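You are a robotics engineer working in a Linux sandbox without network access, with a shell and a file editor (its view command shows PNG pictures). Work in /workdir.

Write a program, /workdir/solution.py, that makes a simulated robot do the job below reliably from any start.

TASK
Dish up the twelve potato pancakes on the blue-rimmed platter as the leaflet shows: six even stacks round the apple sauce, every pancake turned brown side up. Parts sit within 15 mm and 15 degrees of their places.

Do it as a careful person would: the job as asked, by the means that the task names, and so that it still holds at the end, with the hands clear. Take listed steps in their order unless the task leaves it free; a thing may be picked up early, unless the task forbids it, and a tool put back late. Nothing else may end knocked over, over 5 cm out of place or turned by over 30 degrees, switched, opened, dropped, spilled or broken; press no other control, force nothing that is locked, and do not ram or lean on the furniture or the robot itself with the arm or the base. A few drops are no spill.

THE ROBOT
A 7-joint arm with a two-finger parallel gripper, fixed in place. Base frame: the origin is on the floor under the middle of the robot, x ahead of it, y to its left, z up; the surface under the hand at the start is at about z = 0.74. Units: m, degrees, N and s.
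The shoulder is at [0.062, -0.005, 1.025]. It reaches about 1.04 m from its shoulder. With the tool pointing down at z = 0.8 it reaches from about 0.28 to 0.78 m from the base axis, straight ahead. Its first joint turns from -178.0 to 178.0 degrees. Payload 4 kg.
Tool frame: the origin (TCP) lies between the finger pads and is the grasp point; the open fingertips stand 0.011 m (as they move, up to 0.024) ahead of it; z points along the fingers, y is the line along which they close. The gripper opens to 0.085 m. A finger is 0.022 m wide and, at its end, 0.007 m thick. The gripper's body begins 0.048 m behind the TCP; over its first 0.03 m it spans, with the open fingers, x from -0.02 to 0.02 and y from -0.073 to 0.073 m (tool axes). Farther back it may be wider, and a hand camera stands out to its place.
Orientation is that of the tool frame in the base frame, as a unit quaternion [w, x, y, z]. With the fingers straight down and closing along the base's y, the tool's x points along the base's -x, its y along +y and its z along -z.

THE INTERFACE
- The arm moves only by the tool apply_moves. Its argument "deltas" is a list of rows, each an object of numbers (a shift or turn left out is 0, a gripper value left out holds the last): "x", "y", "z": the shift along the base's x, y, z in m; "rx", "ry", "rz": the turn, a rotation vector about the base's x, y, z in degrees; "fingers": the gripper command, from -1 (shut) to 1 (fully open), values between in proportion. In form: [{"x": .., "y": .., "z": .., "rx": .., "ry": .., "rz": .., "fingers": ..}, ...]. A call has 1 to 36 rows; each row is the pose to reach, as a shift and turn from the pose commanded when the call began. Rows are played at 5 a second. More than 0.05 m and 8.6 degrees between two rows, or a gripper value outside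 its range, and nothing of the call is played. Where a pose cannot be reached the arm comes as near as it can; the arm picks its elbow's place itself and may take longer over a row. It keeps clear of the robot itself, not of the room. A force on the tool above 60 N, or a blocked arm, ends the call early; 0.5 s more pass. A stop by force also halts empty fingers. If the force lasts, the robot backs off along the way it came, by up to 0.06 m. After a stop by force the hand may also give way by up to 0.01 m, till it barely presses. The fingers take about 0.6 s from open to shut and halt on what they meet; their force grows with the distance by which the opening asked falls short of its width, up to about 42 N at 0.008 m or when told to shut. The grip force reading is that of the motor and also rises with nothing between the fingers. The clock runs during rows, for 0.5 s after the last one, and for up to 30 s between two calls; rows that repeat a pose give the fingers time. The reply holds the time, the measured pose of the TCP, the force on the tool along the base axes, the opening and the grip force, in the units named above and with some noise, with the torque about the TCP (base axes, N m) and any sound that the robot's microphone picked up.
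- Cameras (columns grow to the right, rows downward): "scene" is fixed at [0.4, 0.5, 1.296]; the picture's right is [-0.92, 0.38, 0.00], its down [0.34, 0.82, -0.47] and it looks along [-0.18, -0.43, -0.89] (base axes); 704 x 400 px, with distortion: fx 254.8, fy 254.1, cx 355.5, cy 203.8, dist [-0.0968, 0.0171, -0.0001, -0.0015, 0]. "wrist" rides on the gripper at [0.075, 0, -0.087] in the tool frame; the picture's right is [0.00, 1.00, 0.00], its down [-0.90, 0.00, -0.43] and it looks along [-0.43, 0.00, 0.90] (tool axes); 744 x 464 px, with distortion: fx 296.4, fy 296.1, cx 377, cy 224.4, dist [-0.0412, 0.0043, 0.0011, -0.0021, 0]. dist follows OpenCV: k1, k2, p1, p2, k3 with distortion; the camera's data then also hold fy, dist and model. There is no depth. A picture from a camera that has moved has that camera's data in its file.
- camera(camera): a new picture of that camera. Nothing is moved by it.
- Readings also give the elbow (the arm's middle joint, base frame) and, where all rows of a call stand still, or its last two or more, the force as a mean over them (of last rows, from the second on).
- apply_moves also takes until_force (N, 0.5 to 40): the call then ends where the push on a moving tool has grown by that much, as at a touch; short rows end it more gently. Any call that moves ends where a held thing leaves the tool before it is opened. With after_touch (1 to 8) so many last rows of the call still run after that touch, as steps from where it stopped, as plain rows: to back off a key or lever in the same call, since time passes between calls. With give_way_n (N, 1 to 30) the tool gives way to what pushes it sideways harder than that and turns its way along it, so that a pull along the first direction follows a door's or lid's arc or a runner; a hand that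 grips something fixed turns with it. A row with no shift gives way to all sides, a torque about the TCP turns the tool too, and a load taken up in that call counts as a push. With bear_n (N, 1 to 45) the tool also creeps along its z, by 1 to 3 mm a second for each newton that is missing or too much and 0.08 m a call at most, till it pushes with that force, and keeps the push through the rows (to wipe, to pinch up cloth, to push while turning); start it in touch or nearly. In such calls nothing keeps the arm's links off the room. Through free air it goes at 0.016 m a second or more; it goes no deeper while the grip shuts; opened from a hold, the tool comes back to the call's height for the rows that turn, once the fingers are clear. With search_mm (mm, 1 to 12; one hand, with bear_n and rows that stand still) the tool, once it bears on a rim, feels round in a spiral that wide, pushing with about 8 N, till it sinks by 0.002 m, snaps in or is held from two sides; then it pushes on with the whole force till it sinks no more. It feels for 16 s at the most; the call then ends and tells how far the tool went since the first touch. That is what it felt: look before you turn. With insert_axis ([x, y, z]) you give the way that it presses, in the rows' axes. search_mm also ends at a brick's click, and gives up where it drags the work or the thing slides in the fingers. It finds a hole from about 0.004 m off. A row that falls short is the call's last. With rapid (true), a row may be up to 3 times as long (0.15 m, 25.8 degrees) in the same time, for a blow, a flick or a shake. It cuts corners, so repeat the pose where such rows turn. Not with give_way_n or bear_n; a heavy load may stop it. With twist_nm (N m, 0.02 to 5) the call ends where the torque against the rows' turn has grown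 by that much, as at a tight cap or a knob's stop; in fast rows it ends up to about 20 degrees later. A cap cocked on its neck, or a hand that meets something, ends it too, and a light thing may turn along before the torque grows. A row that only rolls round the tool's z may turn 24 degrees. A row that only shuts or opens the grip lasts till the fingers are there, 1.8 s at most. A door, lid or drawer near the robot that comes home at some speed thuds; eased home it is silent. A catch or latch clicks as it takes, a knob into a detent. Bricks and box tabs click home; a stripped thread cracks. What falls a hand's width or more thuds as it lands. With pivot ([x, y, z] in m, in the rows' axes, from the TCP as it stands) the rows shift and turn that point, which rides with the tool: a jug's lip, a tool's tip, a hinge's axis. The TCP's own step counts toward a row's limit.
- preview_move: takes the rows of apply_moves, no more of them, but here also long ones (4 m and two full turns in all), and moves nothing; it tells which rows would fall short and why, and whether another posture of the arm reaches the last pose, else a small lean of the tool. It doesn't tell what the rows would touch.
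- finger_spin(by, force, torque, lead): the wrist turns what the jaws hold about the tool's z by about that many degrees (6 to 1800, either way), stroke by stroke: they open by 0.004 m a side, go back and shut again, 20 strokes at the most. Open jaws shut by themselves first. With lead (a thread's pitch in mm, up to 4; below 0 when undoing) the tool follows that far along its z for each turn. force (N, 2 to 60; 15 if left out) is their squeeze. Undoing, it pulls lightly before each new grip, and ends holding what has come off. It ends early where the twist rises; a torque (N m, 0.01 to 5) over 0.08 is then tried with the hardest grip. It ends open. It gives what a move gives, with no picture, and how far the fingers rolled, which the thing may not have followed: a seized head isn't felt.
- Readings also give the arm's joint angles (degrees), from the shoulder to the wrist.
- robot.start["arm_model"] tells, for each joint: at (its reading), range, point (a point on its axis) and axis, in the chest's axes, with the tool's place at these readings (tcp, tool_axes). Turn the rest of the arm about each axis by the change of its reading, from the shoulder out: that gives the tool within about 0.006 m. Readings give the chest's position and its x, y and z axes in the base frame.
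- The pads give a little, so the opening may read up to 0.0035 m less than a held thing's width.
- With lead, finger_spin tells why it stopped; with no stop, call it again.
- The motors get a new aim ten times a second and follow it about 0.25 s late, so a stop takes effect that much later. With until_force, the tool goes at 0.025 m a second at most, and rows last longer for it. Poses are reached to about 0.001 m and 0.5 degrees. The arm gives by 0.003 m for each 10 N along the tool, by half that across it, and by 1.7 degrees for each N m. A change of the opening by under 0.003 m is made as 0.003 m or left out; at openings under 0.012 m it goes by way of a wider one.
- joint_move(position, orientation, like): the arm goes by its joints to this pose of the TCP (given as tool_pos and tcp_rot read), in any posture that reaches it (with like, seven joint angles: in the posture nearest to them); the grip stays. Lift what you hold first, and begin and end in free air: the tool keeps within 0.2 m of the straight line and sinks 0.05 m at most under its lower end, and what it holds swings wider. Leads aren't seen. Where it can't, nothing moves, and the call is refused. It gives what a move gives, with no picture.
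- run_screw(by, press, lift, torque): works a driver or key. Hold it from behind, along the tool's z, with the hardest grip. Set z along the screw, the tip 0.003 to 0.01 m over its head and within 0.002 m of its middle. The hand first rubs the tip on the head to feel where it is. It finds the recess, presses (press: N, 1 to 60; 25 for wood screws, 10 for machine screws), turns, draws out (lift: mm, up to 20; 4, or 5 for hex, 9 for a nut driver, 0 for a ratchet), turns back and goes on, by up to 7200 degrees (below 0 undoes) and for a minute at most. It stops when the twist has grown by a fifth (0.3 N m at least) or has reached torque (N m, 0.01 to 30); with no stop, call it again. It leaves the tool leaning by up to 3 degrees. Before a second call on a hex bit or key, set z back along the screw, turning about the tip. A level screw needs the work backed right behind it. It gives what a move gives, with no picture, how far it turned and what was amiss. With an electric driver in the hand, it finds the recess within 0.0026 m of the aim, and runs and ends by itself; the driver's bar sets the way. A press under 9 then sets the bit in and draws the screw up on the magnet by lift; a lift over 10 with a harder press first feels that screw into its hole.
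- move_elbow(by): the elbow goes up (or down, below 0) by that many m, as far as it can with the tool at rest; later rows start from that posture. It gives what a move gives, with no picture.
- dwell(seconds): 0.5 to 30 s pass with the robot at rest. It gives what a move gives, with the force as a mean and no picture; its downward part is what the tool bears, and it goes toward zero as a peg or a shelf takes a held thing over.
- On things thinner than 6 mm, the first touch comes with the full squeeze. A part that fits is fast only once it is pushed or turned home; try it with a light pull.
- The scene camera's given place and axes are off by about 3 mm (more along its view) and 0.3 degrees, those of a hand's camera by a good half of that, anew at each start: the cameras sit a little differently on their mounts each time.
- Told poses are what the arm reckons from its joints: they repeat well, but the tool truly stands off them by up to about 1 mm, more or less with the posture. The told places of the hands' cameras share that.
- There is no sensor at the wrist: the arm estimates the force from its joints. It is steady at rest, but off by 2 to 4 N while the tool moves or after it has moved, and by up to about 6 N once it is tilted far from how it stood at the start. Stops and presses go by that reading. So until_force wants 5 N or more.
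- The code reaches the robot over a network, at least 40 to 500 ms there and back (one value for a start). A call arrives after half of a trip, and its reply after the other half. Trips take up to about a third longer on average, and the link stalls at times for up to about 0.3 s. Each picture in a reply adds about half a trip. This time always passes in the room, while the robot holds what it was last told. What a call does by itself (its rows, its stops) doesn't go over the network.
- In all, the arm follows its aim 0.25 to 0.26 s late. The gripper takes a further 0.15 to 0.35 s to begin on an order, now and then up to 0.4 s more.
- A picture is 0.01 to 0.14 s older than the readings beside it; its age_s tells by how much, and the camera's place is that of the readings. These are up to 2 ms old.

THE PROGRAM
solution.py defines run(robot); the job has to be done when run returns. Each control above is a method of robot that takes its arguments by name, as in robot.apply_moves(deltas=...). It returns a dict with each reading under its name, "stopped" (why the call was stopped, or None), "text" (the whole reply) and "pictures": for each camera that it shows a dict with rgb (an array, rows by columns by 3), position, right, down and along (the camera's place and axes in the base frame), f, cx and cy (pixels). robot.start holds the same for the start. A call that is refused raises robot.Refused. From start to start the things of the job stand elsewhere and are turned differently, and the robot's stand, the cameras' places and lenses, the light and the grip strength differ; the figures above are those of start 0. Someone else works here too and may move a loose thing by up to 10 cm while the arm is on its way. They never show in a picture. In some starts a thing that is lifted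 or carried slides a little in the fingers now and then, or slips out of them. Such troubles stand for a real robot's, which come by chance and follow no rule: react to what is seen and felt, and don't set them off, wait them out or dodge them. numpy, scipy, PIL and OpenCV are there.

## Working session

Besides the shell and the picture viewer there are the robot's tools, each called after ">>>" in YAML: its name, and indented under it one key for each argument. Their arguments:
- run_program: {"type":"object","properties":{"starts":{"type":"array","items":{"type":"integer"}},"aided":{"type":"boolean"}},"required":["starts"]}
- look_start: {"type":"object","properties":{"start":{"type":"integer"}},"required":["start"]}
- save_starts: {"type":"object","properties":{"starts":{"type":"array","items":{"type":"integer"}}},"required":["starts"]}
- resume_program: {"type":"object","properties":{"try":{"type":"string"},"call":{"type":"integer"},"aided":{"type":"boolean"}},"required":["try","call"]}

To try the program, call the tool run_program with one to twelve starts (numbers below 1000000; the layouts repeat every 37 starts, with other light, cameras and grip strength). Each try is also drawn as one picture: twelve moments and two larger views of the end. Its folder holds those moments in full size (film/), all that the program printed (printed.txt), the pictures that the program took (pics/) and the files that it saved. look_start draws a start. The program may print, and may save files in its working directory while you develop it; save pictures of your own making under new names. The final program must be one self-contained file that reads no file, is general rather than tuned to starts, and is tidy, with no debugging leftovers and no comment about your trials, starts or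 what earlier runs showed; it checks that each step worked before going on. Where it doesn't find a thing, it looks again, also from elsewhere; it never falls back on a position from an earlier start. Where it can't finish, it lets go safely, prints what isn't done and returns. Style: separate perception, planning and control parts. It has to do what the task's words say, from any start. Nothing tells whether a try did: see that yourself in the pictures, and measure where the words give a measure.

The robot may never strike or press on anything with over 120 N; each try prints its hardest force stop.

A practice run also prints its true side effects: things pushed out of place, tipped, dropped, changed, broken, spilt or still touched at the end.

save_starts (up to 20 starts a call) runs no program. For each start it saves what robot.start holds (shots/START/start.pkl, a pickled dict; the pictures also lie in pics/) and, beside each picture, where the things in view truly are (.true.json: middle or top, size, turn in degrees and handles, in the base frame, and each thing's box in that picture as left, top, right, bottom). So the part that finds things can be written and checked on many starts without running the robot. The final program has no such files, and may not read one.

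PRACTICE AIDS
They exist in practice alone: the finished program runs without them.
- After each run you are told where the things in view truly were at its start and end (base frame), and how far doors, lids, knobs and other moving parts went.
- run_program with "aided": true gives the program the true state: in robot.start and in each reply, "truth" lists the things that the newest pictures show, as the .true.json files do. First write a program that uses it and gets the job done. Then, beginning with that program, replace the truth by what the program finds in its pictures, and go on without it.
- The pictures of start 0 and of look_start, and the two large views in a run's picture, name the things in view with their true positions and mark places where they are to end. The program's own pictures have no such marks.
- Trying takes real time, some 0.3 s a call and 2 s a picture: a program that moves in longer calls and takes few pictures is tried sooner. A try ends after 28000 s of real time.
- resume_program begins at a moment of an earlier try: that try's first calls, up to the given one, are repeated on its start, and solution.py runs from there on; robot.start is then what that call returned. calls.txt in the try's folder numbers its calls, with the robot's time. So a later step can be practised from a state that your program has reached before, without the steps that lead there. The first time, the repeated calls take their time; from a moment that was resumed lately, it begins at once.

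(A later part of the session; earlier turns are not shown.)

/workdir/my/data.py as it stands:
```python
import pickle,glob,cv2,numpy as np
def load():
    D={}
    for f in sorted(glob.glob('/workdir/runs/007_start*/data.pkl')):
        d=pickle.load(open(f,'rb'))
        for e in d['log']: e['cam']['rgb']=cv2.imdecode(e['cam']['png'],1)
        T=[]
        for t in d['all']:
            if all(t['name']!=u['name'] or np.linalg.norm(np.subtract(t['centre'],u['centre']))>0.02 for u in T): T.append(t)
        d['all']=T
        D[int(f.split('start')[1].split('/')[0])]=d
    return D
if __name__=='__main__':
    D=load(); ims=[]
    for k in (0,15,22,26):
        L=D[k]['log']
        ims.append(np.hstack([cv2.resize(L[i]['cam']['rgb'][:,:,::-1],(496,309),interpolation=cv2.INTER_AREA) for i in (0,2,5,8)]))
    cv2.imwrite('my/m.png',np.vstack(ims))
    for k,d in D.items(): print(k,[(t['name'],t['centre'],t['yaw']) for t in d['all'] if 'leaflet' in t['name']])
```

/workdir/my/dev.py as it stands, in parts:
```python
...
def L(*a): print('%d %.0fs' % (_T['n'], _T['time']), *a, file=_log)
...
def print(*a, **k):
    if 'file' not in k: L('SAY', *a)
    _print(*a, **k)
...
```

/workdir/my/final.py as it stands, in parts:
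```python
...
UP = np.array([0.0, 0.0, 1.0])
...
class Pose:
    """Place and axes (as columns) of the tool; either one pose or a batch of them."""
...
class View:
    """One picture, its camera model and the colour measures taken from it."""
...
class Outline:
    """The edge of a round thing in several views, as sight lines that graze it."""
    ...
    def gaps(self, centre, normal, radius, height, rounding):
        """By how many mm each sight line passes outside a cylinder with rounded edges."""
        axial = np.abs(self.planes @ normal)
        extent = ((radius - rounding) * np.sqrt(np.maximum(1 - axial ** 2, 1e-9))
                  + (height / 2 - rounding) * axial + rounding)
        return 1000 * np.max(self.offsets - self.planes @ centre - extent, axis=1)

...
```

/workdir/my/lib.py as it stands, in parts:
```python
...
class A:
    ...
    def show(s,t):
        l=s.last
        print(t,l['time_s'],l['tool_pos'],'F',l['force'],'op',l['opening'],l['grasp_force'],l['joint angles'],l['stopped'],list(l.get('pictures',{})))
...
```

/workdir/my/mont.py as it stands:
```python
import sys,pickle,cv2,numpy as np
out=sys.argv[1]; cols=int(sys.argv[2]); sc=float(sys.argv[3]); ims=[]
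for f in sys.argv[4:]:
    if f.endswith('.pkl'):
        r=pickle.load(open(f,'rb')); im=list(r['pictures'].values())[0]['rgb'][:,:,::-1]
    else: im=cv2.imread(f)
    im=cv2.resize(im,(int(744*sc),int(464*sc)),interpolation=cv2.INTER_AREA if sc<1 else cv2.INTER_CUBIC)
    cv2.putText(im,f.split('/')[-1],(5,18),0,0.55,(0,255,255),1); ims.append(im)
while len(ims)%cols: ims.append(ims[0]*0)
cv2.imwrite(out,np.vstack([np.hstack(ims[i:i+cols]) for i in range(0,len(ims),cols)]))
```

```bash
cd /workdir && cut -c1-210 runs/008_start0/log.txt | head -130
```

```text
1 2s   . set_opening [0.5259, -0.0459, 1.0302] [  16   24   34   82  -14   78 -162] F [-0.1, 0.0, 0.0] op 0.0851 0.1  
2 3s   . set_opening [0.5259, -0.0459, 1.0302] [  16   24   34   82  -14   78 -162] F [0.0, 0.0, 0.0] op 0.0851 0.1  
2 3s find_platter [500.6 198.3 746. ] err  (0.1s)
3 9s   . swing [0.5938, -0.0368, 1.0822] [  3  24   0  70  13  77 -58] F [-1.8, -0.7, -0.8] op 0.0851 0.1 dq 0 err [-0.1 -0.6 -0.4] 
5 12s   . swing [0.6255, 0.1275, 1.0827] [ 17  28   0  64  10  76 -38] F [0.0, -0.3, -0.1] op 0.0851 0.1 dq 0 err [0.1 0.1 0.1] 
7 14s   . swing [0.5032, 0.3656, 1.0827] [ 42  26   0  68   5  72 -20] F [-0.1, 0.2, -1.3] op 0.0851 0.1 dq 0 err [-0.2  0.6  0.1] 
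9 17s   . swing [0.3408, 0.4399, 1.0825] [ 60  18   0  79   5  68 -20] F [0.6, 0.5, 0.0] op 0.0851 0.0 dq 0 err [ 0.3  0.2 -0.1] 
10 17s find_platter [501.7 199.8 746. ] err [ 0.7 -1.2] (0.0s)
10 17s find_leaflet [596.7 484.8 740. ] 37 (0.2s)
10 17s find_rack [287.7 387.8 740. ] err [-0.3 -2.2] (0.4s)
10 17s find_rack [674.7  18.8 740. ] err [ 386.7 -371.2] (0.4s)
10 17s find_food cup [717.9 255.5 760. ] err [3.9 2.5]
      [813.  -65.5 746. ] L1 B tilt 0 mis 0.16 err [ 0.  -1.5  0. ] tilt 0
      [579.9 -11.  764. ] L1 P tilt 0 mis 0.17 err [ 0.9 -1.   0. ] tilt 180
      [ 669.7 -103.1  764. ] L1 B tilt 0 mis 0.18 err [ 0.7 -1.1  0. ] tilt 0
      [381.8 430.7 764. ] L1 P tilt 0 mis 0.14 err [ 1.8 -1.3  0. ] tilt 180
      [636.7 125.7 764. ] L1 B tilt 0 mis 0.23 err [ 1.7 -1.3  1. ] tilt 4
      [706.4 -12.  764. ] L1 P tilt 0 mis 0.17 err [ 0.4 -1.   0. ] tilt 180
      [267.8 291.3 764. ] L1 P tilt 0 mis 0.12 err [ 1.8 -0.7  0. ] tilt 180
      [324.4 361.3 764. ] L1 B tilt 0 mis 0.12 err [ 1.4 -0.7  0. ] tilt 0
      [197.7 348.  764. ] L1 B tilt 0 mis 0.07 err [ 0.7 -1.   0. ] tilt 0
      [279.8 547.7 764. ] L1 B tilt 0 mis 0.41 err [-0.2  1.7  6. ] tilt 30
      [255.6 417.7 764. ] L1 P tilt 0 mis 0.14 err [ 2.6 -0.3  0. ] tilt 180
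      [742.6 157.6 761.6] L1 B tilt 39 mis 0.14 err [ 0.6 -1.4  1.6] tilt 36 (1.5s)
11 23s   . swing [0.6501, 0.2937, 0.9167] [27 43  0 69  2 53 -7] F [-1.1, 2.1, -0.9] op 0.0851 0.1 dq 0 err [0.  0.1 0.1] 
13 26s   . slide [0.6932, 0.1821, 0.9171] [14 43 -2 69  0 53  6] F [0.8, -0.6, -0.1] op 0.0851 0.1  
14 26s find_food cup [714.7 252.4 760. ] err [ 0.7 -0.6]
      [743.2 159.5 761.1] L1 B tilt 37 mis 0.05 err [1.2 0.5 1.1] tilt 36 (0.2s)
14 26s plan_cup hd 60 tilt 10 holdtilt 10 cost 0.5 platter [714.  251.2 775.9] (0.1s)
15 29s   . set_opening [0.6935, 0.1809, 0.9162] [14 43 -2 69  0 53  6] F [1.1, -0.4, 0.5] op 0.0721 0.0  
16 32s   . swing [0.7138, 0.2517, 0.8354] [18 59 -1 50 -7 64 44] F [-0.5, -1.3, -1.2] op 0.0721 0.0 dq 1 err [-0.2  0.5 -0.5] 
17 32s lies_as_believed True (0.0s)
18 36s   . lower [0.7144, 0.2508, 0.776] [18 63 -1 52 -7 57 45] F [-0.5, -0.3, -0.6] op 0.0721 0.1  
19 38s   . set_opening [0.7142, 0.2508, 0.7763] [17 63 -1 52 -7 58 45] F [-0.6, -0.7, -0.3] op 0.0536 19.7  
20 39s   . set_opening [0.7141, 0.2508, 0.7763] [17 63 -1 52 -7 58 45] F [-0.5, -0.9, -0.3] op 0.0536 19.7  
21 41s   . slide [0.7142, 0.2505, 0.8363] [17 59 -1 49 -6 64 44] F [-0.9, 0.1, -4.1] op 0.0536 19.5  
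21 41s plan_release hd 100 cost 0.2 [501.9 198.4 783.9] (0.0s)
22 46s   . slide [0.5016, 0.1986, 0.8356] [  8  38 -15  98  -1  44  81] F [-0.4, 0.0, -1.7] op 0.0532 19.3  
23 46s find_platter [501.2 201.6 746. ] err [0.2 0.6] (0.0s)
24 49s   . lower [0.5022, 0.1988, 0.7871] [  8  43 -15 100   0  36  81] F [0.6, -0.4, 0.1] op 0.0532 19.5  stopped in row 13: the force on the tool changed by as much as was asked; the commanded pose now lies o
25 51s   . lower [0.5022, 0.1987, 0.7871] [  8  43 -15 100   0  36  81] F [0.7, -0.4, 0.0] op 0.0532 19.3  stopped in row 5: the force on the tool changed by as much as was asked; the commanded pose now lies on
26 53s   . set_opening [0.5022, 0.1987, 0.7872] [  8  43 -15 100   0  37  81] F [0.6, -0.6, 0.1] op 0.07 0.1  
27 55s   . slide [0.5025, 0.1989, 0.8357] [  7  38 -16  98   0  44  81] F [0.0, -1.0, -1.6] op 0.07 0.0  
28 57s   . set_opening [0.5025, 0.1989, 0.8356] [  7  38 -16  98   0  44  81] F [0.0, -1.0, -1.6] op 0.0847 0.1  
29 59s   . swing [0.4553, 0.1641, 0.943] [ 11  19  -2 106 -17  52  82] F [0.9, -0.3, -0.9] op 0.0847 0.0 dq 2 err [-0.3 -0.   0.4] 
31 62s   . slide [0.5753, 0.1517, 0.9418] [  7  33  -1  83 -16  61  83] F [0.2, -1.3, -1.3] op 0.0847 0.1  
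32 62s find_platter [501.8 200.2 746. ] err [ 0.8 -0.8] (0.0s)
32 62s find_food cup [502.8 199.8 766. ] err [ 0.8 -0.2]
      [635.7 126.5 764. ] L1 B tilt 0 mis 0.11 err [ 0.7 -0.5  1. ] tilt 4 (0.0s)
33 64s   . swing [0.5629, 0.0973, 0.9103] [  3  31   1  92 -19  53  81] F [-1.2, 0.1, -1.0] op 0.0847 0.1 dq 1 err [-0.7 -0.2 -0.3] 
35 67s   . slide [0.678, 0.0612, 0.9098] [ -1  46   2  65 -17  66  81] F [-2.0, 0.6, -0.1] op 0.0847 0.0  
36 67s find_food cup None
      [635.8 126.3 764. ] L1 B tilt 0 mis 0.18 err [ 0.8 -0.7  1. ] tilt 4
      [742.1 157.9 760.9] L1 B tilt 37 mis 0.03 err [ 0.1 -1.1  0.9] tilt 36 (0.1s)
36 67s plan_pancake hd 140 tilt 20 holdtilt -20 cost 0.9 platter [634.2 127.7 782.9] (0.4s)
37 70s   . set_opening [0.6781, 0.061, 0.9104] [ -1  46   2  65 -17  66  81] F [-1.8, 0.4, -0.9] op 0.0721 0.0  
38 73s   . swing [0.6337, 0.1276, 0.8373] [ 22  44   0  86  26  43 101] F [-0.7, -0.3, -1.2] op 0.0721 0.1 dq 1 err [-0.5 -0.1  0.4] 
39 73s lies_as_believed True (0.0s)
40 77s   . lower [0.6346, 0.1271, 0.7823] [23 49  2 88 28 36 97] F [0.0, -0.3, -0.7] op 0.0721 0.1  
41 79s   . set_opening [0.6352, 0.1276, 0.7832] [23 49  2 88 28 36 97] F [0.1, -0.6, 0.8] op 0.0522 3.6  
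42 81s   . set_opening [0.6352, 0.1276, 0.7832] [23 49  2 88 28 36 97] F [0.3, -0.4, 1.1] op 0.0522 3.6  
43 81s fit_in_hand [-1.5  4.3  4. ] true [1.6 0.1 0.8] tilt 4 (0.0s)
44 83s   . slide [0.6347, 0.1273, 0.8366] [ 21  44   0  87  26  43 100] F [-0.1, -0.1, -2.3] op 0.0522 3.1  
44 83s plan_release hd 120 cost 1.8 [549.2 137.1 772.9] (0.0s)
45 86s   . swing [0.5495, 0.1372, 0.8372] [27 40 -1 95 28 48 73] F [0.8, -1.1, -2.1] op 0.0522 3.4 dq 1 err [0.3 0.1 0.3] 
46 86s find_platter [502.8 198.  746. ] err [ 1.8 -3. ] (0.0s)
46 86s fit_in_hand [-2.   5.1  3.8] true [ 1.3 -0.2  0.9] tilt 4 (0.0s)
47 90s   . lower [0.5491, 0.1366, 0.7726] [28 46  1 97 31 40 68] F [0.8, -0.7, -0.6] op 0.0522 3.4  
48 92s   . set_opening [0.5489, 0.1366, 0.7726] [28 46  1 97 31 40 68] F [0.5, -0.7, -1.0] op 0.0707 0.0  
49 95s   . slide [0.5487, 0.137, 0.8369] [27 40 -2 95 29 48 72] F [-0.9, -0.6, -0.8] op 0.0707 0.0  
50 97s   . set_opening [0.5487, 0.137, 0.8368] [27 40 -2 95 29 48 72] F [-0.6, -0.6, -0.7] op 0.0851 0.0  
51 100s   . swing [0.4559, 0.1643, 0.9426] [ 11  19  -2 106 -17  52  82] F [-0.8, -0.3, -1.9] op 0.0851 0.0 dq 2 err [ 0.1 -0.2  0. ] 
53 103s   . slide [0.5751, 0.1518, 0.9421] [  7  33  -2  83 -16  61  83] F [-0.9, -0.1, -0.1] op 0.0851 0.1  
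54 103s find_platter [501.9 200.  746. ] err [ 0.9 -1. ] (0.0s)
54 103s find_food cup [502.8 199.7 766. ] err [ 0.8 -0.3]
      [549.8 135.7 752. ] L1 B tilt 0 mis 0.10 err [ 0.8 -0.3  0. ] tilt 0 (0.0s)
55 106s   . swing [0.2887, 0.2919, 0.911] [ 39  16  -1 118 -21  43  90] F [-0.4, -0.7, -0.5] op 0.0851 0.0 dq 1 err [-0.7  0.1  0.4] 
57 109s   . slide [0.3994, 0.3402, 0.9108] [ 35  29   0  97 -19  53  90] F [-1.0, -0.2, -0.7] op 0.0851 0.0  
58 109s find_food cup None
      [380.9 430.1 764. ] L1 P tilt 0 mis 0.08 err [ 0.9 -1.9  0. ] tilt 180
      [267.5 291.4 764. ] L1 P tilt 0 mis 0.13 err [ 1.5 -0.6  0. ] tilt 180
      [323.9 360.8 764. ] L1 B tilt 0 mis 0.12 err [ 0.9 -1.2  0. ] tilt 0
      [198.3 347.8 764. ] L1 B tilt 0 mis 0.13 err [ 1.3 -1.2  0. ] tilt 0
      [255.1 417.1 764. ] L1 P tilt 0 mis 0.12 err [ 2.1 -0.9  0. ] tilt 180 (0.1s)
58 109s plan_pancake hd 180 tilt 0 holdtilt 0 cost 2.5 platter [323.9 360.8 780.4] (0.4s)
59 112s   . set_opening [0.3992, 0.3403, 0.911] [ 35  29   0  97 -19  53  90] F [-1.2, -0.1, -0.6] op 0.0724 0.1  
60 115s   . swing [0.3236, 0.3609, 0.8345] [ 55  34   2 104  -1  43 127] F [1.2, -1.3, 0.4] op 0.0724 0.0 dq 2 err [-0.3  0.1  0.1] 
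61 115s lies_as_believed True (0.0s)
62 119s   . lower [0.3242, 0.3608, 0.7803] [ 55  40   1 106  -1  35 128] F [-0.5, 0.1, 0.0] op 0.0724 0.0  
63 121s   . set_opening [0.3243, 0.3609, 0.7804] [ 55  40   1 106  -1  35 128] F [-0.5, -0.1, -0.1] op 0.0522 2.6  stopped in row 4: the held thing left the tool; the commanded pose is now the measured one
64 122s   . set_opening [0.3243, 0.3609, 0.7804] [ 55  40   1 106  -1  35 128] F [-0.6, -0.4, -0.5] op 0.0522 3.1  
65 122s fit_in_hand [-1.1  2.9 -0.2] true [1.3 0.1 0. ] tilt 0 (0.0s)
66 125s   . slide [0.3236, 0.3613, 0.8346] [ 54  34   1 104   0  43 127] F [-1.1, 0.2, -2.4] op 0.0522 2.6  
66 125s plan_release hd 140 cost 1.8 [453.4 264.9 770.4] (0.0s)
67 127s   . swing [0.4532, 0.2649, 0.8346] [ 34  36   1  98  -1  46 108] F [-2.3, 0.5, -0.7] op 0.0522 3.1 dq 2 err [-0.2 -0.   0.2] 
68 127s find_platter [500.1 201.3 746. ] err [-0.9  0.3] (0.0s)
68 127s fit_in_hand [-2.1  3.6 -2.2] true [0.8 0.7 0.2] tilt 0 (0.0s)
69 132s   . lower [0.4538, 0.2646, 0.7702] [ 34  43   0 100  -1  36 107] F [1.1, -0.1, 0.8] op 0.0522 3.1  
70 134s   . set_opening [0.4539, 0.2647, 0.7703] [ 34  43   1 100  -1  37 107] F [1.0, 0.3, 0.8] op 0.0707 0.1  
71 136s   . slide [0.4539, 0.2644, 0.8344] [ 34  36   0  98   0  46 106] F [-0.5, -0.9, -0.6] op 0.0707 0.0  
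72 138s   . set_opening [0.4538, 0.2645, 0.8343] [ 34  36   0  98   0  46 106] F [-0.5, -0.9, -0.4] op 0.0851 0.0  
73 140s   . swing [0.4558, 0.164, 0.9432] [ 13  19   0 106 -18  52  83] F [-0.3, 0.6, -0.7] op 0.0851 0.1 dq 0 err [ 0.  -0.3  0.6] 
75 143s   . slide [0.5749, 0.1517, 0.9432] [  9  33   1  83 -17  62  84] F [-1.6, -0.6, -0.9] op 0.0851 0.1  
76 143s find_platter [501.9 200.1 746. ] err [ 0.9 -0.9] (0.0s)
76 143s find_food cup [502.7 199.7 766. ] err [ 0.7 -0.3]
      [453.7 264.6 752. ] L1 B tilt 0 mis 0.11 err [ 0.7 -0.4  0. ] tilt 0
      [549.8 135.8 752. ] L1 B tilt 0 mis 0.09 err [ 0.8 -0.2  0. ] tilt 0 (0.1s)
77 147s   . swing [0.6649, 0.1679, 0.9077] [ 11  41   0  75 -10  52  37] F [-1.3, 0.1, -0.1] op 0.0851 0.0 dq 1 err [-0.1 -0.1  0.2] 
79 150s   . slide [0.7473, 0.0803, 0.9071] [  2  51  -1  54 -11  64  45] F [-1.2, 0.3, -1.0] op 0.0851 0.1  
80 150s find_food cup None
      [743.4 158.8 761.1] L1 B tilt 37 mis 0.04 err [ 1.4 -0.2  1.1] tilt 36 (0.1s)
80 150s plan_pancake hd 19 tilt 19 holdtilt 40 cost 1.3 platter [746.6 165.9 778.9] (0.1s)
81 153s   . set_opening [0.7473, 0.0804, 0.9073] [  2  51  -1  54 -11  64  45] F [-1.3, 0.3, -1.4] op 0.0724 0.1  
82 156s   . swing [0.7468, 0.166, 0.8362] [21 61  0 47 19 66 -8] F [0.0, -0.4, -0.2] op 0.0724 0.1 dq 1 err [0.2 0.1 0.4] 
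83 156s lies_as_believed True (0.0s)
84 160s   . lower [0.7462, 0.1659, 0.7783] [ 22  65   1  49  19  61 -10] F [0.2, -0.1, 0.4] op 0.0724 0.1  
85 163s   . set_opening [0.7458, 0.1656, 0.7788] [ 22  65   1  50  20  60 -10] F [0.4, 0.5, 1.5] op 0.0525 3.1  
86 164s   . set_opening [0.7459, 0.1655, 0.7788] [ 22  65   1  50  20  60 -10] F [0.1, 0.2, 1.2] op 0.0525 3.4  
87 164s fit_in_hand [-0.   3.7 -0.9] true [-0.1 -0.2  2. ] tilt 37 (0.0s)
88 167s   . slide [0.7466, 0.1659, 0.8363] [21 61  1 47 19 67 -8] F [-0.3, -0.9, -1.7] op 0.0525 2.7  
88 167s plan_release hd 10 cost 3.7 [576.6 208.5 772.6] (0.0s)
89 170s   . swing [0.6547, 0.1936, 0.8365] [ 16  41  -1  95 -10  20   7] F [-0.2, 0.8, -2.5] op 0.0525 2.6 dq 1 err [-0.1 -0.3 -0.1] 
90 173s   . swing [0.5763, 0.2082, 0.8369] [ 28  36  -1 122 -36 -21  21] F [-0.6, 0.7, -2.2] op 0.0525 3.1 dq 1 err [-0.3 -0.3  0.3] 
91 173s find_platter None (0.0s)
92 177s   . slide [0.5764, 0.2092, 0.9301] [ 51  25  30 118 -49   1  31] F [0.0, 0.4, -2.4] op 0.0525 3.0  
93 177s find_platter None (0.0s)
93 177s SAY Looking again, because the platter is not where it was.
93 177s plan_release hd -50 cost 1.5 [663.9  72.8 784.6] (0.0s)
93 177s REFUSED joint_move it found no way there; nothing moved {'position': [0.6217718197191001, 0.14366650447667645, 0.8844259968414467], 'orientation': [0.059962466123706926, 0.9147813169629073, -0.115558423
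94 185s   . lower [0.5765, 0.2091, 0.7823] [ 24  45  -7 122 -32 -30  17] F [-0.9, -0.8, -0.6] op 0.0525 3.8  
```

```bash
cd /workdir && sed -n '128,400p' runs/008_start0/log.txt | grep -v "set_opening" | grep -v "^      " | cut -c1-330 | head -70
```

```text
93 177s plan_release hd -50 cost 1.5 [663.9  72.8 784.6] (0.0s)
93 177s REFUSED joint_move it found no way there; nothing moved {'position': [0.6217718197191001, 0.14366650447667645, 0.8844259968414467], 'orientation': [0.059962466123706926, 0.9147813169629073, -0.11555842374410362, 0.3823949470034225], 'like': [40.87792006221444, 35.782411832427485, 14.85, 113.60314769711842, -85.6710539882
94 185s   . lower [0.5765, 0.2091, 0.7823] [ 24  45  -7 122 -32 -30  17] F [-0.9, -0.8, -0.6] op 0.0525 3.8  
95 189s   . lower [0.5771, 0.2087, 0.7687] [ 23  47  -7 123 -30 -33  15] F [-0.7, 0.7, -0.2] op 0.0525 3.8  stopped in row 14: the force on the tool changed by as much as was asked; the commanded pose now lies on the row's line, as far along as the tool got
97 194s   . slide [0.5772, 0.2093, 0.8587] [ 30  33   2 122 -40 -17  24] F [0.3, -0.2, -2.4] op 0.07 0.0  
99 201s   . swing [0.6043, -0.0564, 1.0771] [-10  19   0  81  -8  62  24] F [0.3, 1.2, -1.9] op 0.0847 0.1 dq 1 err [-0.2 -0.7  0.1] 
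101 203s   . swing [0.619, 0.1144, 1.0769] [ 8 22  0 76 -8 63 24] F [-0.3, 0.0, -0.6] op 0.0847 0.1 dq 0 err [-0.   0.2 -0.1] 
103 206s   . swing [0.4808, 0.3519, 1.0828] [36 22 -2 74 -4 70 20] F [-0.1, 0.1, -1.5] op 0.0847 0.1 dq 2 err [-0.2  0.6  0.2] 
105 208s   . swing [0.3084, 0.3929, 1.0824] [52 11 -2 90 -5 66 22] F [-1.3, 0.4, -0.1] op 0.0847 0.0 dq 2 err [-0.7 -0.4 -0.2] 
106 208s find_platter [502.  199.7 746. ] err [ 1.  -1.3] (0.0s)
106 208s find_rack [675.   18.7 740. ] err [ 387.  -371.3] (0.4s)
106 208s find_rack [288.  387.7 740. ] err [-0.  -2.3] (0.4s)
106 208s find_food cup None
108 217s   . swing [0.6491, -0.0714, 1.0767] [-6 25  2 72 -1 63  1] F [0.0, 0.4, -1.0] op 0.0847 0.0 dq 2 err [ 0.  -0.2 -0.3] 
110 219s   . swing [0.6431, 0.0788, 1.0769] [ 7 24  0 74  0 62  0] F [-0.4, -0.8, -0.6] op 0.0847 0.0 dq 0 err [-0.2  0.1 -0.1] 
112 222s   . swing [0.5378, 0.3461, 1.0769] [35 24 -1 73  0 62  0] F [1.4, 1.0, -2.3] op 0.0847 0.0 dq 1 err [-0.3  0.1 -0.1] 
114 224s   . swing [0.3415, 0.4388, 1.0829] [56 18 -1 80  0 67  0] F [0.6, -0.7, -1.7] op 0.0847 0.0 dq 1 err [-0.6  0.5  0.3] 
116 227s   . swing [0.3041, 0.2152, 1.0856] [ 45  -5   4 105   0  70   0] F [-0.8, -0.1, -0.2] op 0.0847 0.0 dq 4 err [-0.  -0.6  0.1] 
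118 230s   . swing [0.5106, -0.0257, 1.0826] [-3  8  1 92  0 64  1] F [-0.4, 0.2, -0.5] op 0.0847 0.1 dq 1 err [-0.3 -0.6  0. ] 
119 230s find_platter [501.9 199.8 746. ] err [ 0.9 -1.2] (0.0s)
119 230s find_rack [674.9  18.8 740. ] err [-0.1 -2.2] (0.4s)
119 230s find_rack [287.9 387.8 740. ] err [-387.1  366.8] (0.4s)
119 230s find_food cup None
121 238s   . swing [0.5961, -0.1148, 1.077] [-12  19   0  81   0  60   0] F [0.3, -0.5, -1.9] op 0.0847 0.1 dq 1 err [ 0.2 -0.3  0. ] 
123 240s   . swing [0.6417, 0.09, 1.0769] [ 8 24  0 74  0 62  0] F [-0.3, -0.5, -1.9] op 0.0847 0.1 dq 0 err [ 0.3  0.2 -0.1] 
125 243s   . swing [0.4001, 0.3944, 1.0825] [48 18 -1 80  0 67  0] F [0.4, -0.5, -2.2] op 0.0847 0.1 dq 1 err [-0.4  0.3 -0.1] 
127 246s   . swing [0.3041, 0.4459, 1.0822] [60 16 -1 82  0 66  0] F [0.5, -0.6, -1.2] op 0.0847 0.1 dq 1 err [-0.   0.2 -0.4] 
129 248s   . swing [0.3575, 0.2719, 1.0825] [ 48   2   6 100  -1  63   1] F [0.3, -0.1, 0.1] op 0.0847 0.1 dq 6 err [ 0.3 -0.4 -0.1] 
131 252s   . swing [0.5836, -0.0328, 1.0825] [-3 18  0 80  0 67  0] F [0.2, 0.9, -1.1] op 0.0847 0.1 dq 0 err [ 0.1 -0.1 -0.1] 
132 252s find_platter [501.8 199.7 746. ] err [ 0.8 -1.3] (0.0s)
132 252s find_rack [287.8 387.7 740. ] err [-387.2  366.7] (0.4s)
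132 252s find_rack [674.8  18.7 740. ] err [-0.2 -2.3] (0.4s)
132 252s find_food cup None
134 259s   . swing [0.6475, -0.0462, 1.077] [-4 24  1 73 -1 63  1] F [-0.8, -0.4, -2.1] op 0.0847 0.0 dq 1 err [0.1 0.1 0. ] 
136 262s   . swing [0.619, 0.2085, 1.0771] [20 25 -1 72  0 63  0] F [-1.7, -0.1, -1.9] op 0.0847 0.1 dq 1 err [-0.4  0.1  0.1] 
138 264s   . swing [0.4833, 0.3497, 1.0831] [39 22 -1 74  0 69  0] F [0.2, -0.3, -1.6] op 0.0847 0.1 dq 1 err [-0.8  0.8  0.5] 
140 267s   . swing [0.2423, 0.4379, 1.0831] [65 12 -2 89  1 65 -1] F [0.4, -0.2, -0.7] op 0.0847 0.0 dq 2 err [-0.7  0.2  0.5] 
142 269s   . swing [0.2847, 0.3425, 1.0826] [58  3  1 99  0 63  0] F [-1.0, -0.7, -1.5] op 0.0847 0.0 dq 1 err [-0.7  1.1  0. ] 
144 274s   . swing [0.5609, -0.0589, 1.0821] [-7 16  0 83 -1 66  1] F [0.2, 0.5, -2.9] op 0.0847 0.0 dq 1 err [-0.1  0.7 -0.5] 
145 274s find_platter [502.1 199.8 746. ] err [ 1.1 -1.2] (0.0s)
145 274s find_rack [675.1  18.8 740. ] err [ 0.1 -2.2] (0.4s)
145 274s find_rack [288.1 387.8 740. ] err [-386.9  366.8] (0.4s)
145 274s find_food cup [689.7 744.7 760. ] err [187.7 544.7]
145 274s SAY Looking again, because no pose to look from.
148 283s   . swing [0.6964, -0.0465, 1.0768] [-4 31  0 62  0 67  0] F [0.5, -0.2, -1.7] op 0.0847 0.1 dq 0 err [-0.2  0.5 -0.2] 
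150 286s   . swing [0.5853, 0.1743, 1.0823] [18 23  0 73  0 69  0] F [1.2, -0.2, 0.2] op 0.0847 0.0 dq 1 err [ 0.5 -0.7 -0.3] 
152 289s   . swing [0.4196, 0.3707, 1.0824] [45 17 -1 81  0 67  0] F [-1.1, -0.4, -1.6] op 0.0847 0.1 dq 1 err [-0.  -0.8 -0.2] 
154 291s   . swing [0.2781, 0.3675, 1.0824] [56  5 -3 96  0 63  0] F [0.0, 1.1, -1.0] op 0.0847 0.1 dq 3 err [-0.2 -0.5 -0.2] 
156 294s   . swing [0.2026, 0.2754, 1.0823] [ 60 -11  -2 111   0  65   1] F [-1.7, -0.6, -0.8] op 0.0847 0.1 dq 2 err [ 0.4  0.4 -0.3] 
158 298s   . swing [0.5349, 0.0353, 1.0818] [ 6 12  3 88 -1 65  1] F [0.9, 0.9, -1.4] op 0.0847 0.1 dq 3 err [ 0.3 -0.4 -0.8] 
159 298s find_platter [502.4 199.5 746. ] err [ 1.4 -1.5] (0.0s)
159 298s find_rack [675.4  18.5 740. ] err [ 0.4 -2.5] (0.4s)
159 298s find_rack [288.4 387.5 740. ] err [-386.6  366.5] (0.4s)
159 298s find_food cup [500.4 197.7 766. ] err [-1.6 -2.3]
160 304s   . swing [0.4581, 0.2339, 0.9457] [ 28  20  -1 103  -2  47  12] F [0.1, 0.4, -0.4] op 0.0847 0.0 dq 1 err [-0.2  0.7 -0.4] 
162 307s   . slide [0.5342, 0.1403, 0.9455] [13 24  0 96 -6 51 29] F [-0.1, -0.5, -1.5] op 0.0847 0.0  
163 307s find_platter [501.6 200.2 746. ] err [ 0.6 -0.8] (0.0s)
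163 307s find_food cup [499.  201.4 766. ] err [-3.   1.4]
164 311s   . swing [0.1737, 0.2821, 0.9151] [ 57   8  -2 127 -14  42  79] F [-0.1, -0.7, 0.0] op 0.0847 0.1 dq 2 err [0.2 0.2 0.8] 
166 314s   . slide [0.268, 0.3561, 0.9149] [ 54  21   2 108 -14  49  85] F [-1.1, -1.1, 0.3] op 0.0847 0.1  
167 314s find_food cup None
167 314s plan_pancake hd 80 tilt 10 holdtilt -10 cost 2.4 platter [197.4 350.7 782. ] (0.4s)
169 322s   . swing [0.1975, 0.3509, 0.8361] [ 70  32   0 107   2  50   9] F [-0.6, -0.9, -0.7] op 0.0721 0.0 dq 0 err [0.1 0.2 0.1] 
170 322s lies_as_believed True (0.0s)
171 325s   . lower [0.1974, 0.3508, 0.787] [ 70  38   0 109   3  43   8] F [-1.0, -0.9, 0.3] op 0.0721 0.3  stopped in row 12: the force on the tool changed by as much as was asked; the commanded pose now lies on the row's line, as far along as the tool got
172 327s   . lower [0.1973, 0.3516, 0.786] [ 70  38   0 110   3  42   8] F [-0.9, -0.2, 2.0] op 0.0721 0.2  stopped in row 4: the force on the tool changed by as much as was asked; the commanded pose now lies on the row's line, as far along as the tool got
172 327s SAY Looking again, because the fingers met something on their way down.
174 331s   . slide [0.1977, 0.3517, 0.8576] [ 69  30  -1 106   2  53   8] F [-0.6, -0.8, -0.5] op 0.0721 0.0  
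176 338s   . swing [0.56, -0.0626, 1.0832] [-6 16  2 83 -1 66  1] F [-0.1, -0.7, -0.7] op 0.0847 0.0 dq 2 err [-0.3 -0.3  0.6] 
178 340s   . swing [0.6353, 0.1145, 1.0771] [11 24  0 74  0 62  0] F [0.2, 0.7, 0.3] op 0.0847 0.1 dq 0 err [-0.2 -0.9  0.1] 
```

```bash
cd /workdir && cat > my/rec.py <<'EOF'
import sys,pickle,glob,cv2
exec(open('/workdir/my/final.py').read())
np.set_printoptions(precision=1,suppress=True,linewidth=200)
def load(run):
    R={}
    for e in pickle.load(open(f'/workdir/runs/{run}/rec.pkl','rb')):
        e['file']=f"/workdir/runs/{run}/pics/{e['n']:03d}_wrist.png"; R[e['n']]=e
    return R
def pose(e): return Pose(np.array(e['reading']['tool_pos']),Rotation.from_quat(np.roll(e['reading']['tcp_rot'],-1)).as_matrix())
def view(e):
    c=dict(e['cam']); c['rgb']=cv2.imread(e['file'])[:,:,::-1]; return View(c,pose(e),e['reading']['opening'])
def true(e,name): return [np.array(t['centre']) for t in e['truth'] if name in t['name']]
EOF
ls runs/008_start0/pics | sed -n '5,12p'; python3 - <<'EOF'
import sys; sys.path.insert(0,'my')
from rec import *
R=load('008_start0')
for n in R:
    if 160<n<182: print(n,R[n]['caller'][-3:],[p for p in 1000*np.array(true(R[n],'fried')) if np.hypot(p[0]-200,p[1]-349)<45])
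EOF
sed -n '/^167 /,/^174 /p' runs/008_start0/log.txt | cut -c1-200; python3 my/mont.py my/m.png 3 0.65 runs/008_start0/pics/{170,091,093,102,104,043}_wrist.png
```

```text
005_wrist.json
005_wrist.png
007_wrist.json
007_wrist.png
009_wrist.json
009_wrist.png
012_wrist.json
012_wrist.png
161 ['inspect_platter', 'view_pair', 'picture'] [array([197., 349., 764.])]
163 ['inspect_platter', 'view_pair', 'picture'] [array([197., 349., 764.])]
165 ['move_pancake', 'view_pair', 'picture'] [array([197., 349., 764.])]
167 ['move_pancake', 'view_pair', 'picture'] [array([197., 349., 764.])]
170 ['carry_out', 'pick', 'picture'] [array([197., 349., 764.])]
177 ['survey', 'view_of', 'picture'] [array([227., 344., 764.])]
179 ['survey', 'view_of', 'picture'] [array([227., 344., 764.])]
181 ['survey', 'view_of', 'picture'] [array([227., 344., 764.])]
167 314s find_food cup None
      [196.9 347.5 764. ] L1 B tilt 0 mis 0.07 err [-0.1 -1.5  0. ] tilt 0
      [253.3 417.2 764. ] L1 P tilt 0 mis 0.07 err [ 0.3 -0.8  0. ] tilt 180
      [266.5 291.  764. ] L1 P tilt 0 mis 0.14 err [ 0.5 -1.   0. ] tilt 180 (0.0s)
167 314s plan_pancake hd 80 tilt 10 holdtilt -10 cost 2.4 platter [197.4 350.7 782. ] (0.4s)
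168 317s   . set_opening [0.2678, 0.356, 0.9151] [ 54  21   2 108 -14  49  85] F [-1.0, -1.1, 0.2] op 0.0721 0.1  
169 322s   . swing [0.1975, 0.3509, 0.8361] [ 70  32   0 107   2  50   9] F [-0.6, -0.9, -0.7] op 0.0721 0.0 dq 0 err [0.1 0.2 0.1] 
170 322s lies_as_believed True (0.0s)
171 325s   . lower [0.1974, 0.3508, 0.787] [ 70  38   0 109   3  43   8] F [-1.0, -0.9, 0.3] op 0.0721 0.3  stopped in row 12: the force on the tool changed by as much as was asked; the commanded pose
172 327s   . lower [0.1973, 0.3516, 0.786] [ 70  38   0 110   3  42   8] F [-0.9, -0.2, 2.0] op 0.0721 0.2  stopped in row 4: the force on the tool changed by as much as was asked; the commanded pose 
172 327s SAY Looking again, because the fingers met something on their way down.
173 329s   . set_opening [0.1975, 0.3516, 0.7859] [ 70  38   0 109   3  42   8] F [-1.2, 0.1, 2.1] op 0.0721 0.6  
174 331s   . slide [0.1977, 0.3517, 0.8576] [ 69  30  -1 106   2  53   8] F [-0.6, -0.8, -0.5] op 0.0721 0.0  [ WARN:0@0.009] global loadsave.cpp:275 findDecoder imread_('runs/008_start0/pics/170_wrist.png'): can't open/read file: check file path/integrity
Traceback (most recent call last):
  File "/workdir/my/mont.py", line 7, in <module>
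    im=cv2.resize(im,(int(744*sc),int(464*sc)),interpolation=cv2.INTER_AREA if sc<1 else cv2.INTER_CUBIC)
cv2.error: OpenCV(4.12.0) /io/opencv/modules/imgproc/src/resize.cpp:4208: error: (-215:Assertion failed) !ssize.empty() in function 'resize'
```

View /workdir/my/m.png

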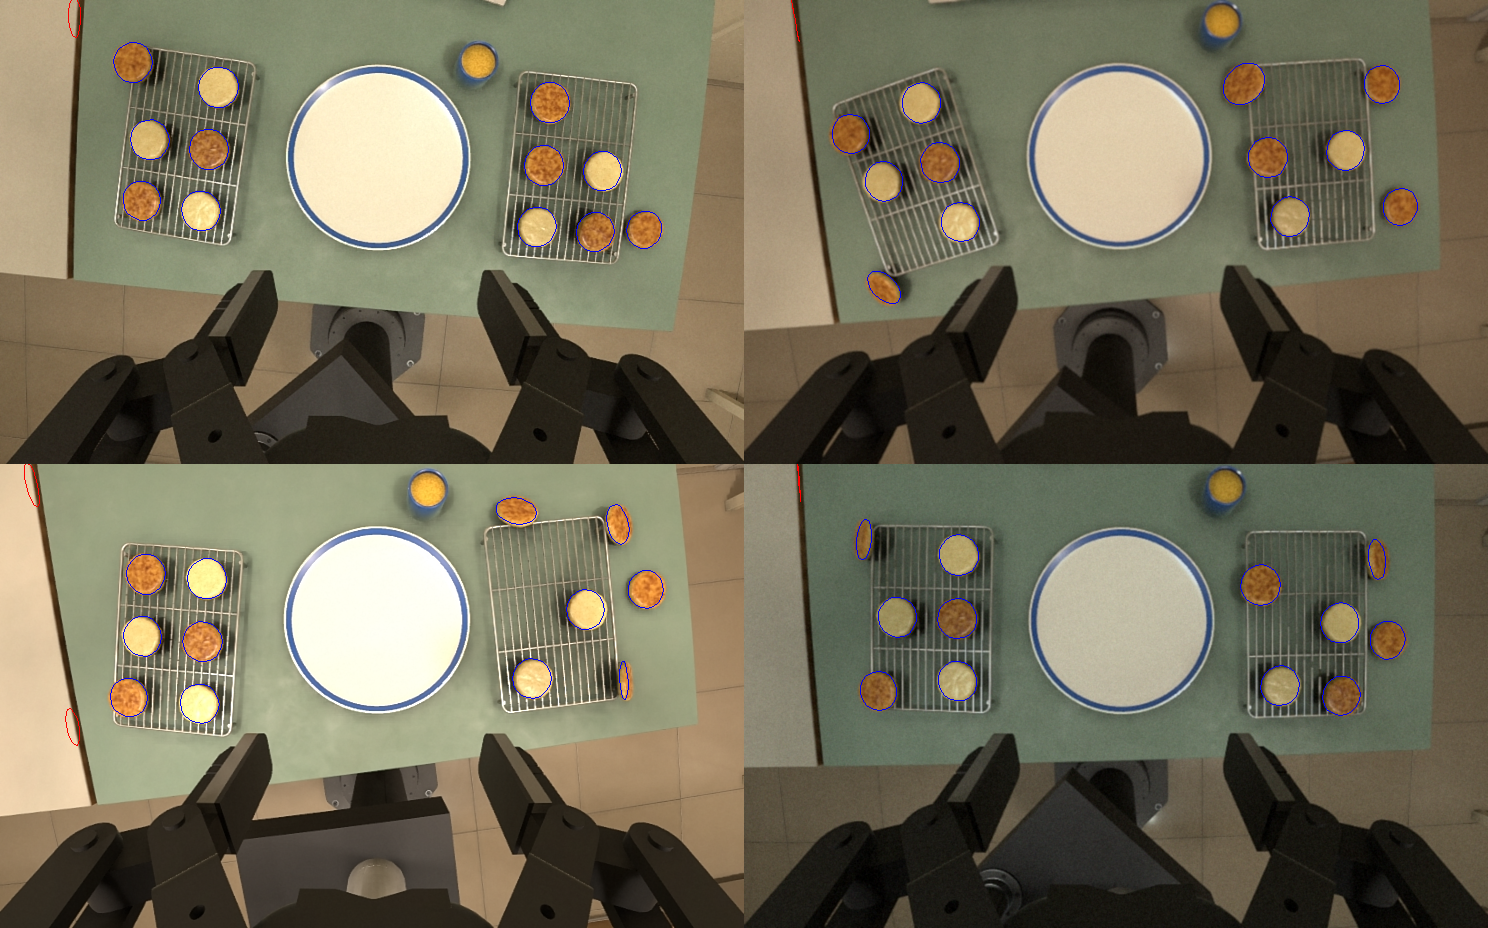

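```bash
cd /workdir && python3 - <<'EOF'
s=open('my/rec.py').read()
s=s.replace('''    for e in pickle.load(open(f'/workdir/runs/{run}/rec.pkl','rb')):
        e['file']=f"/workdir/runs/{run}/pics/{e['n']:03d}_wrist.png"; R[e['n']]=e''','''    F=sorted(glob.glob(f'/workdir/runs/{run}/pics/*_wrist.png'))[1:]; E=pickle.load(open(f'/workdir/runs/{run}/rec.pkl','rb'))
    assert len(F)==len(E),(len(F),len(E))
    for e,f in zip(E,F): e['file']=f; R[e['n']]=e''')
s+='''def show(run,ns,cols=3,sc=0.6,out='/workdir/my/m.png'):
    R=load(run); ims=[]
    for n in ns:
        im=cv2.resize(cv2.imread(R[n]['file']),None,fx=sc,fy=sc,interpolation=cv2.INTER_AREA); cv2.putText(im,str(n),(5,18),0,0.6,(0,255,255),2); ims.append(im)
    while len(ims)%cols: ims.append(ims[0]*0)
    cv2.imwrite(out,np.vstack([np.hstack(ims[i:i+cols]) for i in range(0,len(ims),cols)]))
if __name__=='__main__': show(sys.argv[1],list(map(int,sys.argv[2:])))
'''
open('my/rec.py','w').write(s)
EOF
python3 my/rec.py 008_start0 170 91 93 102 104 46
```

```text
(no output)
```

View /workdir/my/m.png

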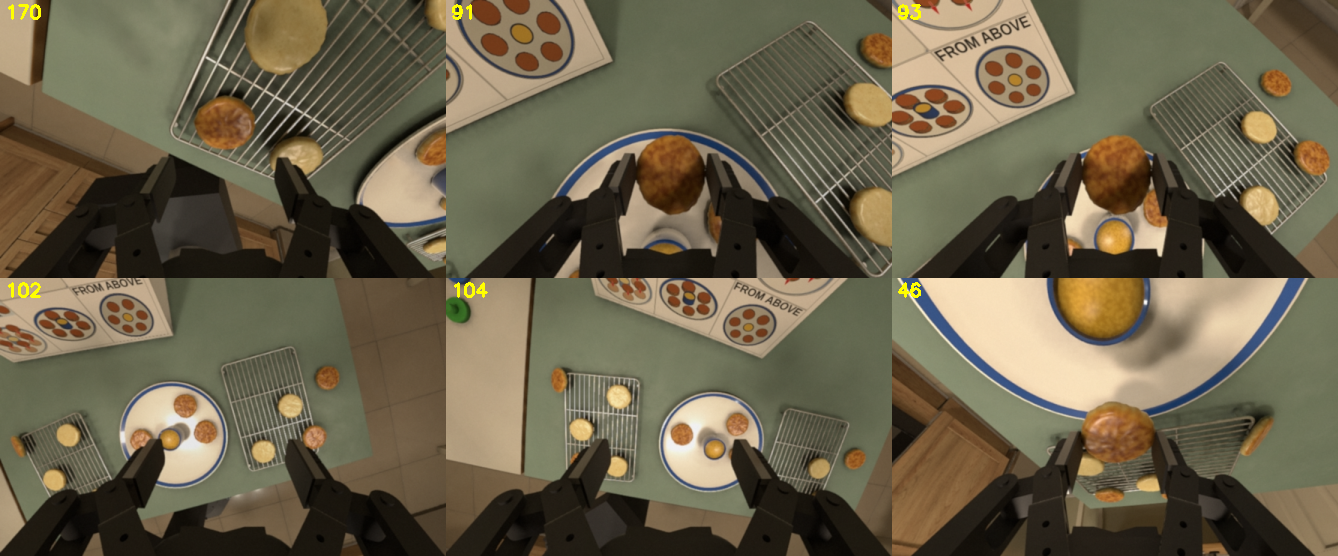

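```bash
cd /workdir && grep REFUSED runs/008_start0/log.txt | cut -c300-; sed -n '/^181 /,$p' runs/008_start0/log.txt | grep -E "find_food|SAY" | cut -c1-150; cat > my/sauce.py <<'EOF'
import sys; sys.path.insert(0,'my')
from rec import *
import data
def test(V,c,tag):
    o=Outline(V,c+0.016*UP,food_membership)
    f=lambda v:o.gaps(v[:3],UP,v[3],0,0)
    r=least_squares(f,np.r_[c+0.016*UP,0.024],x_scale=0.001,loss='cauchy',f_scale=1)
    print(tag,1000*(r.x[:3]-c),'r %.1f rms %.2f n %d'%(1000*r.x[3],np.sqrt(np.mean(r.fun**2)),len(o)))
D=data.load()
for k,d in D.items():
    V=[View(e['cam'],Pose(e['p'],e['R']),e['opening']) for e in d['log'] if e['target'] and 'cup' in e['target']['name']]
    test(V,np.array([t['centre'] for t in d['all'] if 'sauce cup' in t['name']][0]),k)
R=load('008_start0'); N=[n for n in R if 'inspect_platter' in R[n]['caller']]
for a,b in zip(N[::2],N[1::2]): test([view(R[a]),view(R[b])],true(R[a],'sauce cup')[0],a)
C=np.load('my/col.npy'); L=np.log(C[:,2:5]+6); red=L[:,0]-L[:,1]-C[:,5]; yel=L[:,1]-L[:,2]-C[:,6]
for i in range(4): print(i,100*np.percentile((yel-red)[C[:,1]==i],[0,3,50,97,100]))
EOF
python3 my/sauce.py
```

```text
.60314769711842, -85.67105398826985, -23.197013832941078, 46.662672721109445]}
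0 [ 1.  -0.4 17.1] r 22.7 rms 0.43 n 96
12 [ 0.9 -1.  14.1] r 23.0 rms 0.37 n 96
14 [-0.5  1.4 19.8] r 22.6 rms 0.37 n 96
15 [-1.8  2.3 18.1] r 22.8 rms 0.43 n 96
19 [ 2.7  1.2 16.7] r 22.9 rms 0.59 n 96
22 [ 0.4  0.5 21.3] r 22.8 rms 0.40 n 96
26 [ 0.   2.4 17.8] r 22.8 rms 0.41 n 96
31 [-1.1  3.1 16.7] r 22.8 rms 0.32 n 96
32 [ 0.2  0.9 18.9] r 22.8 rms 0.37 n 96
5 [ 2.  -0.4 18.1] r 22.7 rms 0.33 n 96
30 [ 0.6 -0.3 18.8] r 22.6 rms 1.30 n 96
52 [ 0.5 -0.4 17.6] r 22.7 rms 1.36 n 96
74 [ 0.5 -0.3 18.1] r 22.7 rms 1.31 n 96
161 [ 0.4 -0.2 18.3] r 22.8 rms 0.52 n 96
0 [-6.1 -1.1  3.8 21.8 27.4]
1 [-27.  -19.4  10.7  17.1  26.7]
2 [-21.5 -21.  -17.2  -3.7   3.7]
3 [37.4 41.5 44.4 53.  57.1]
```

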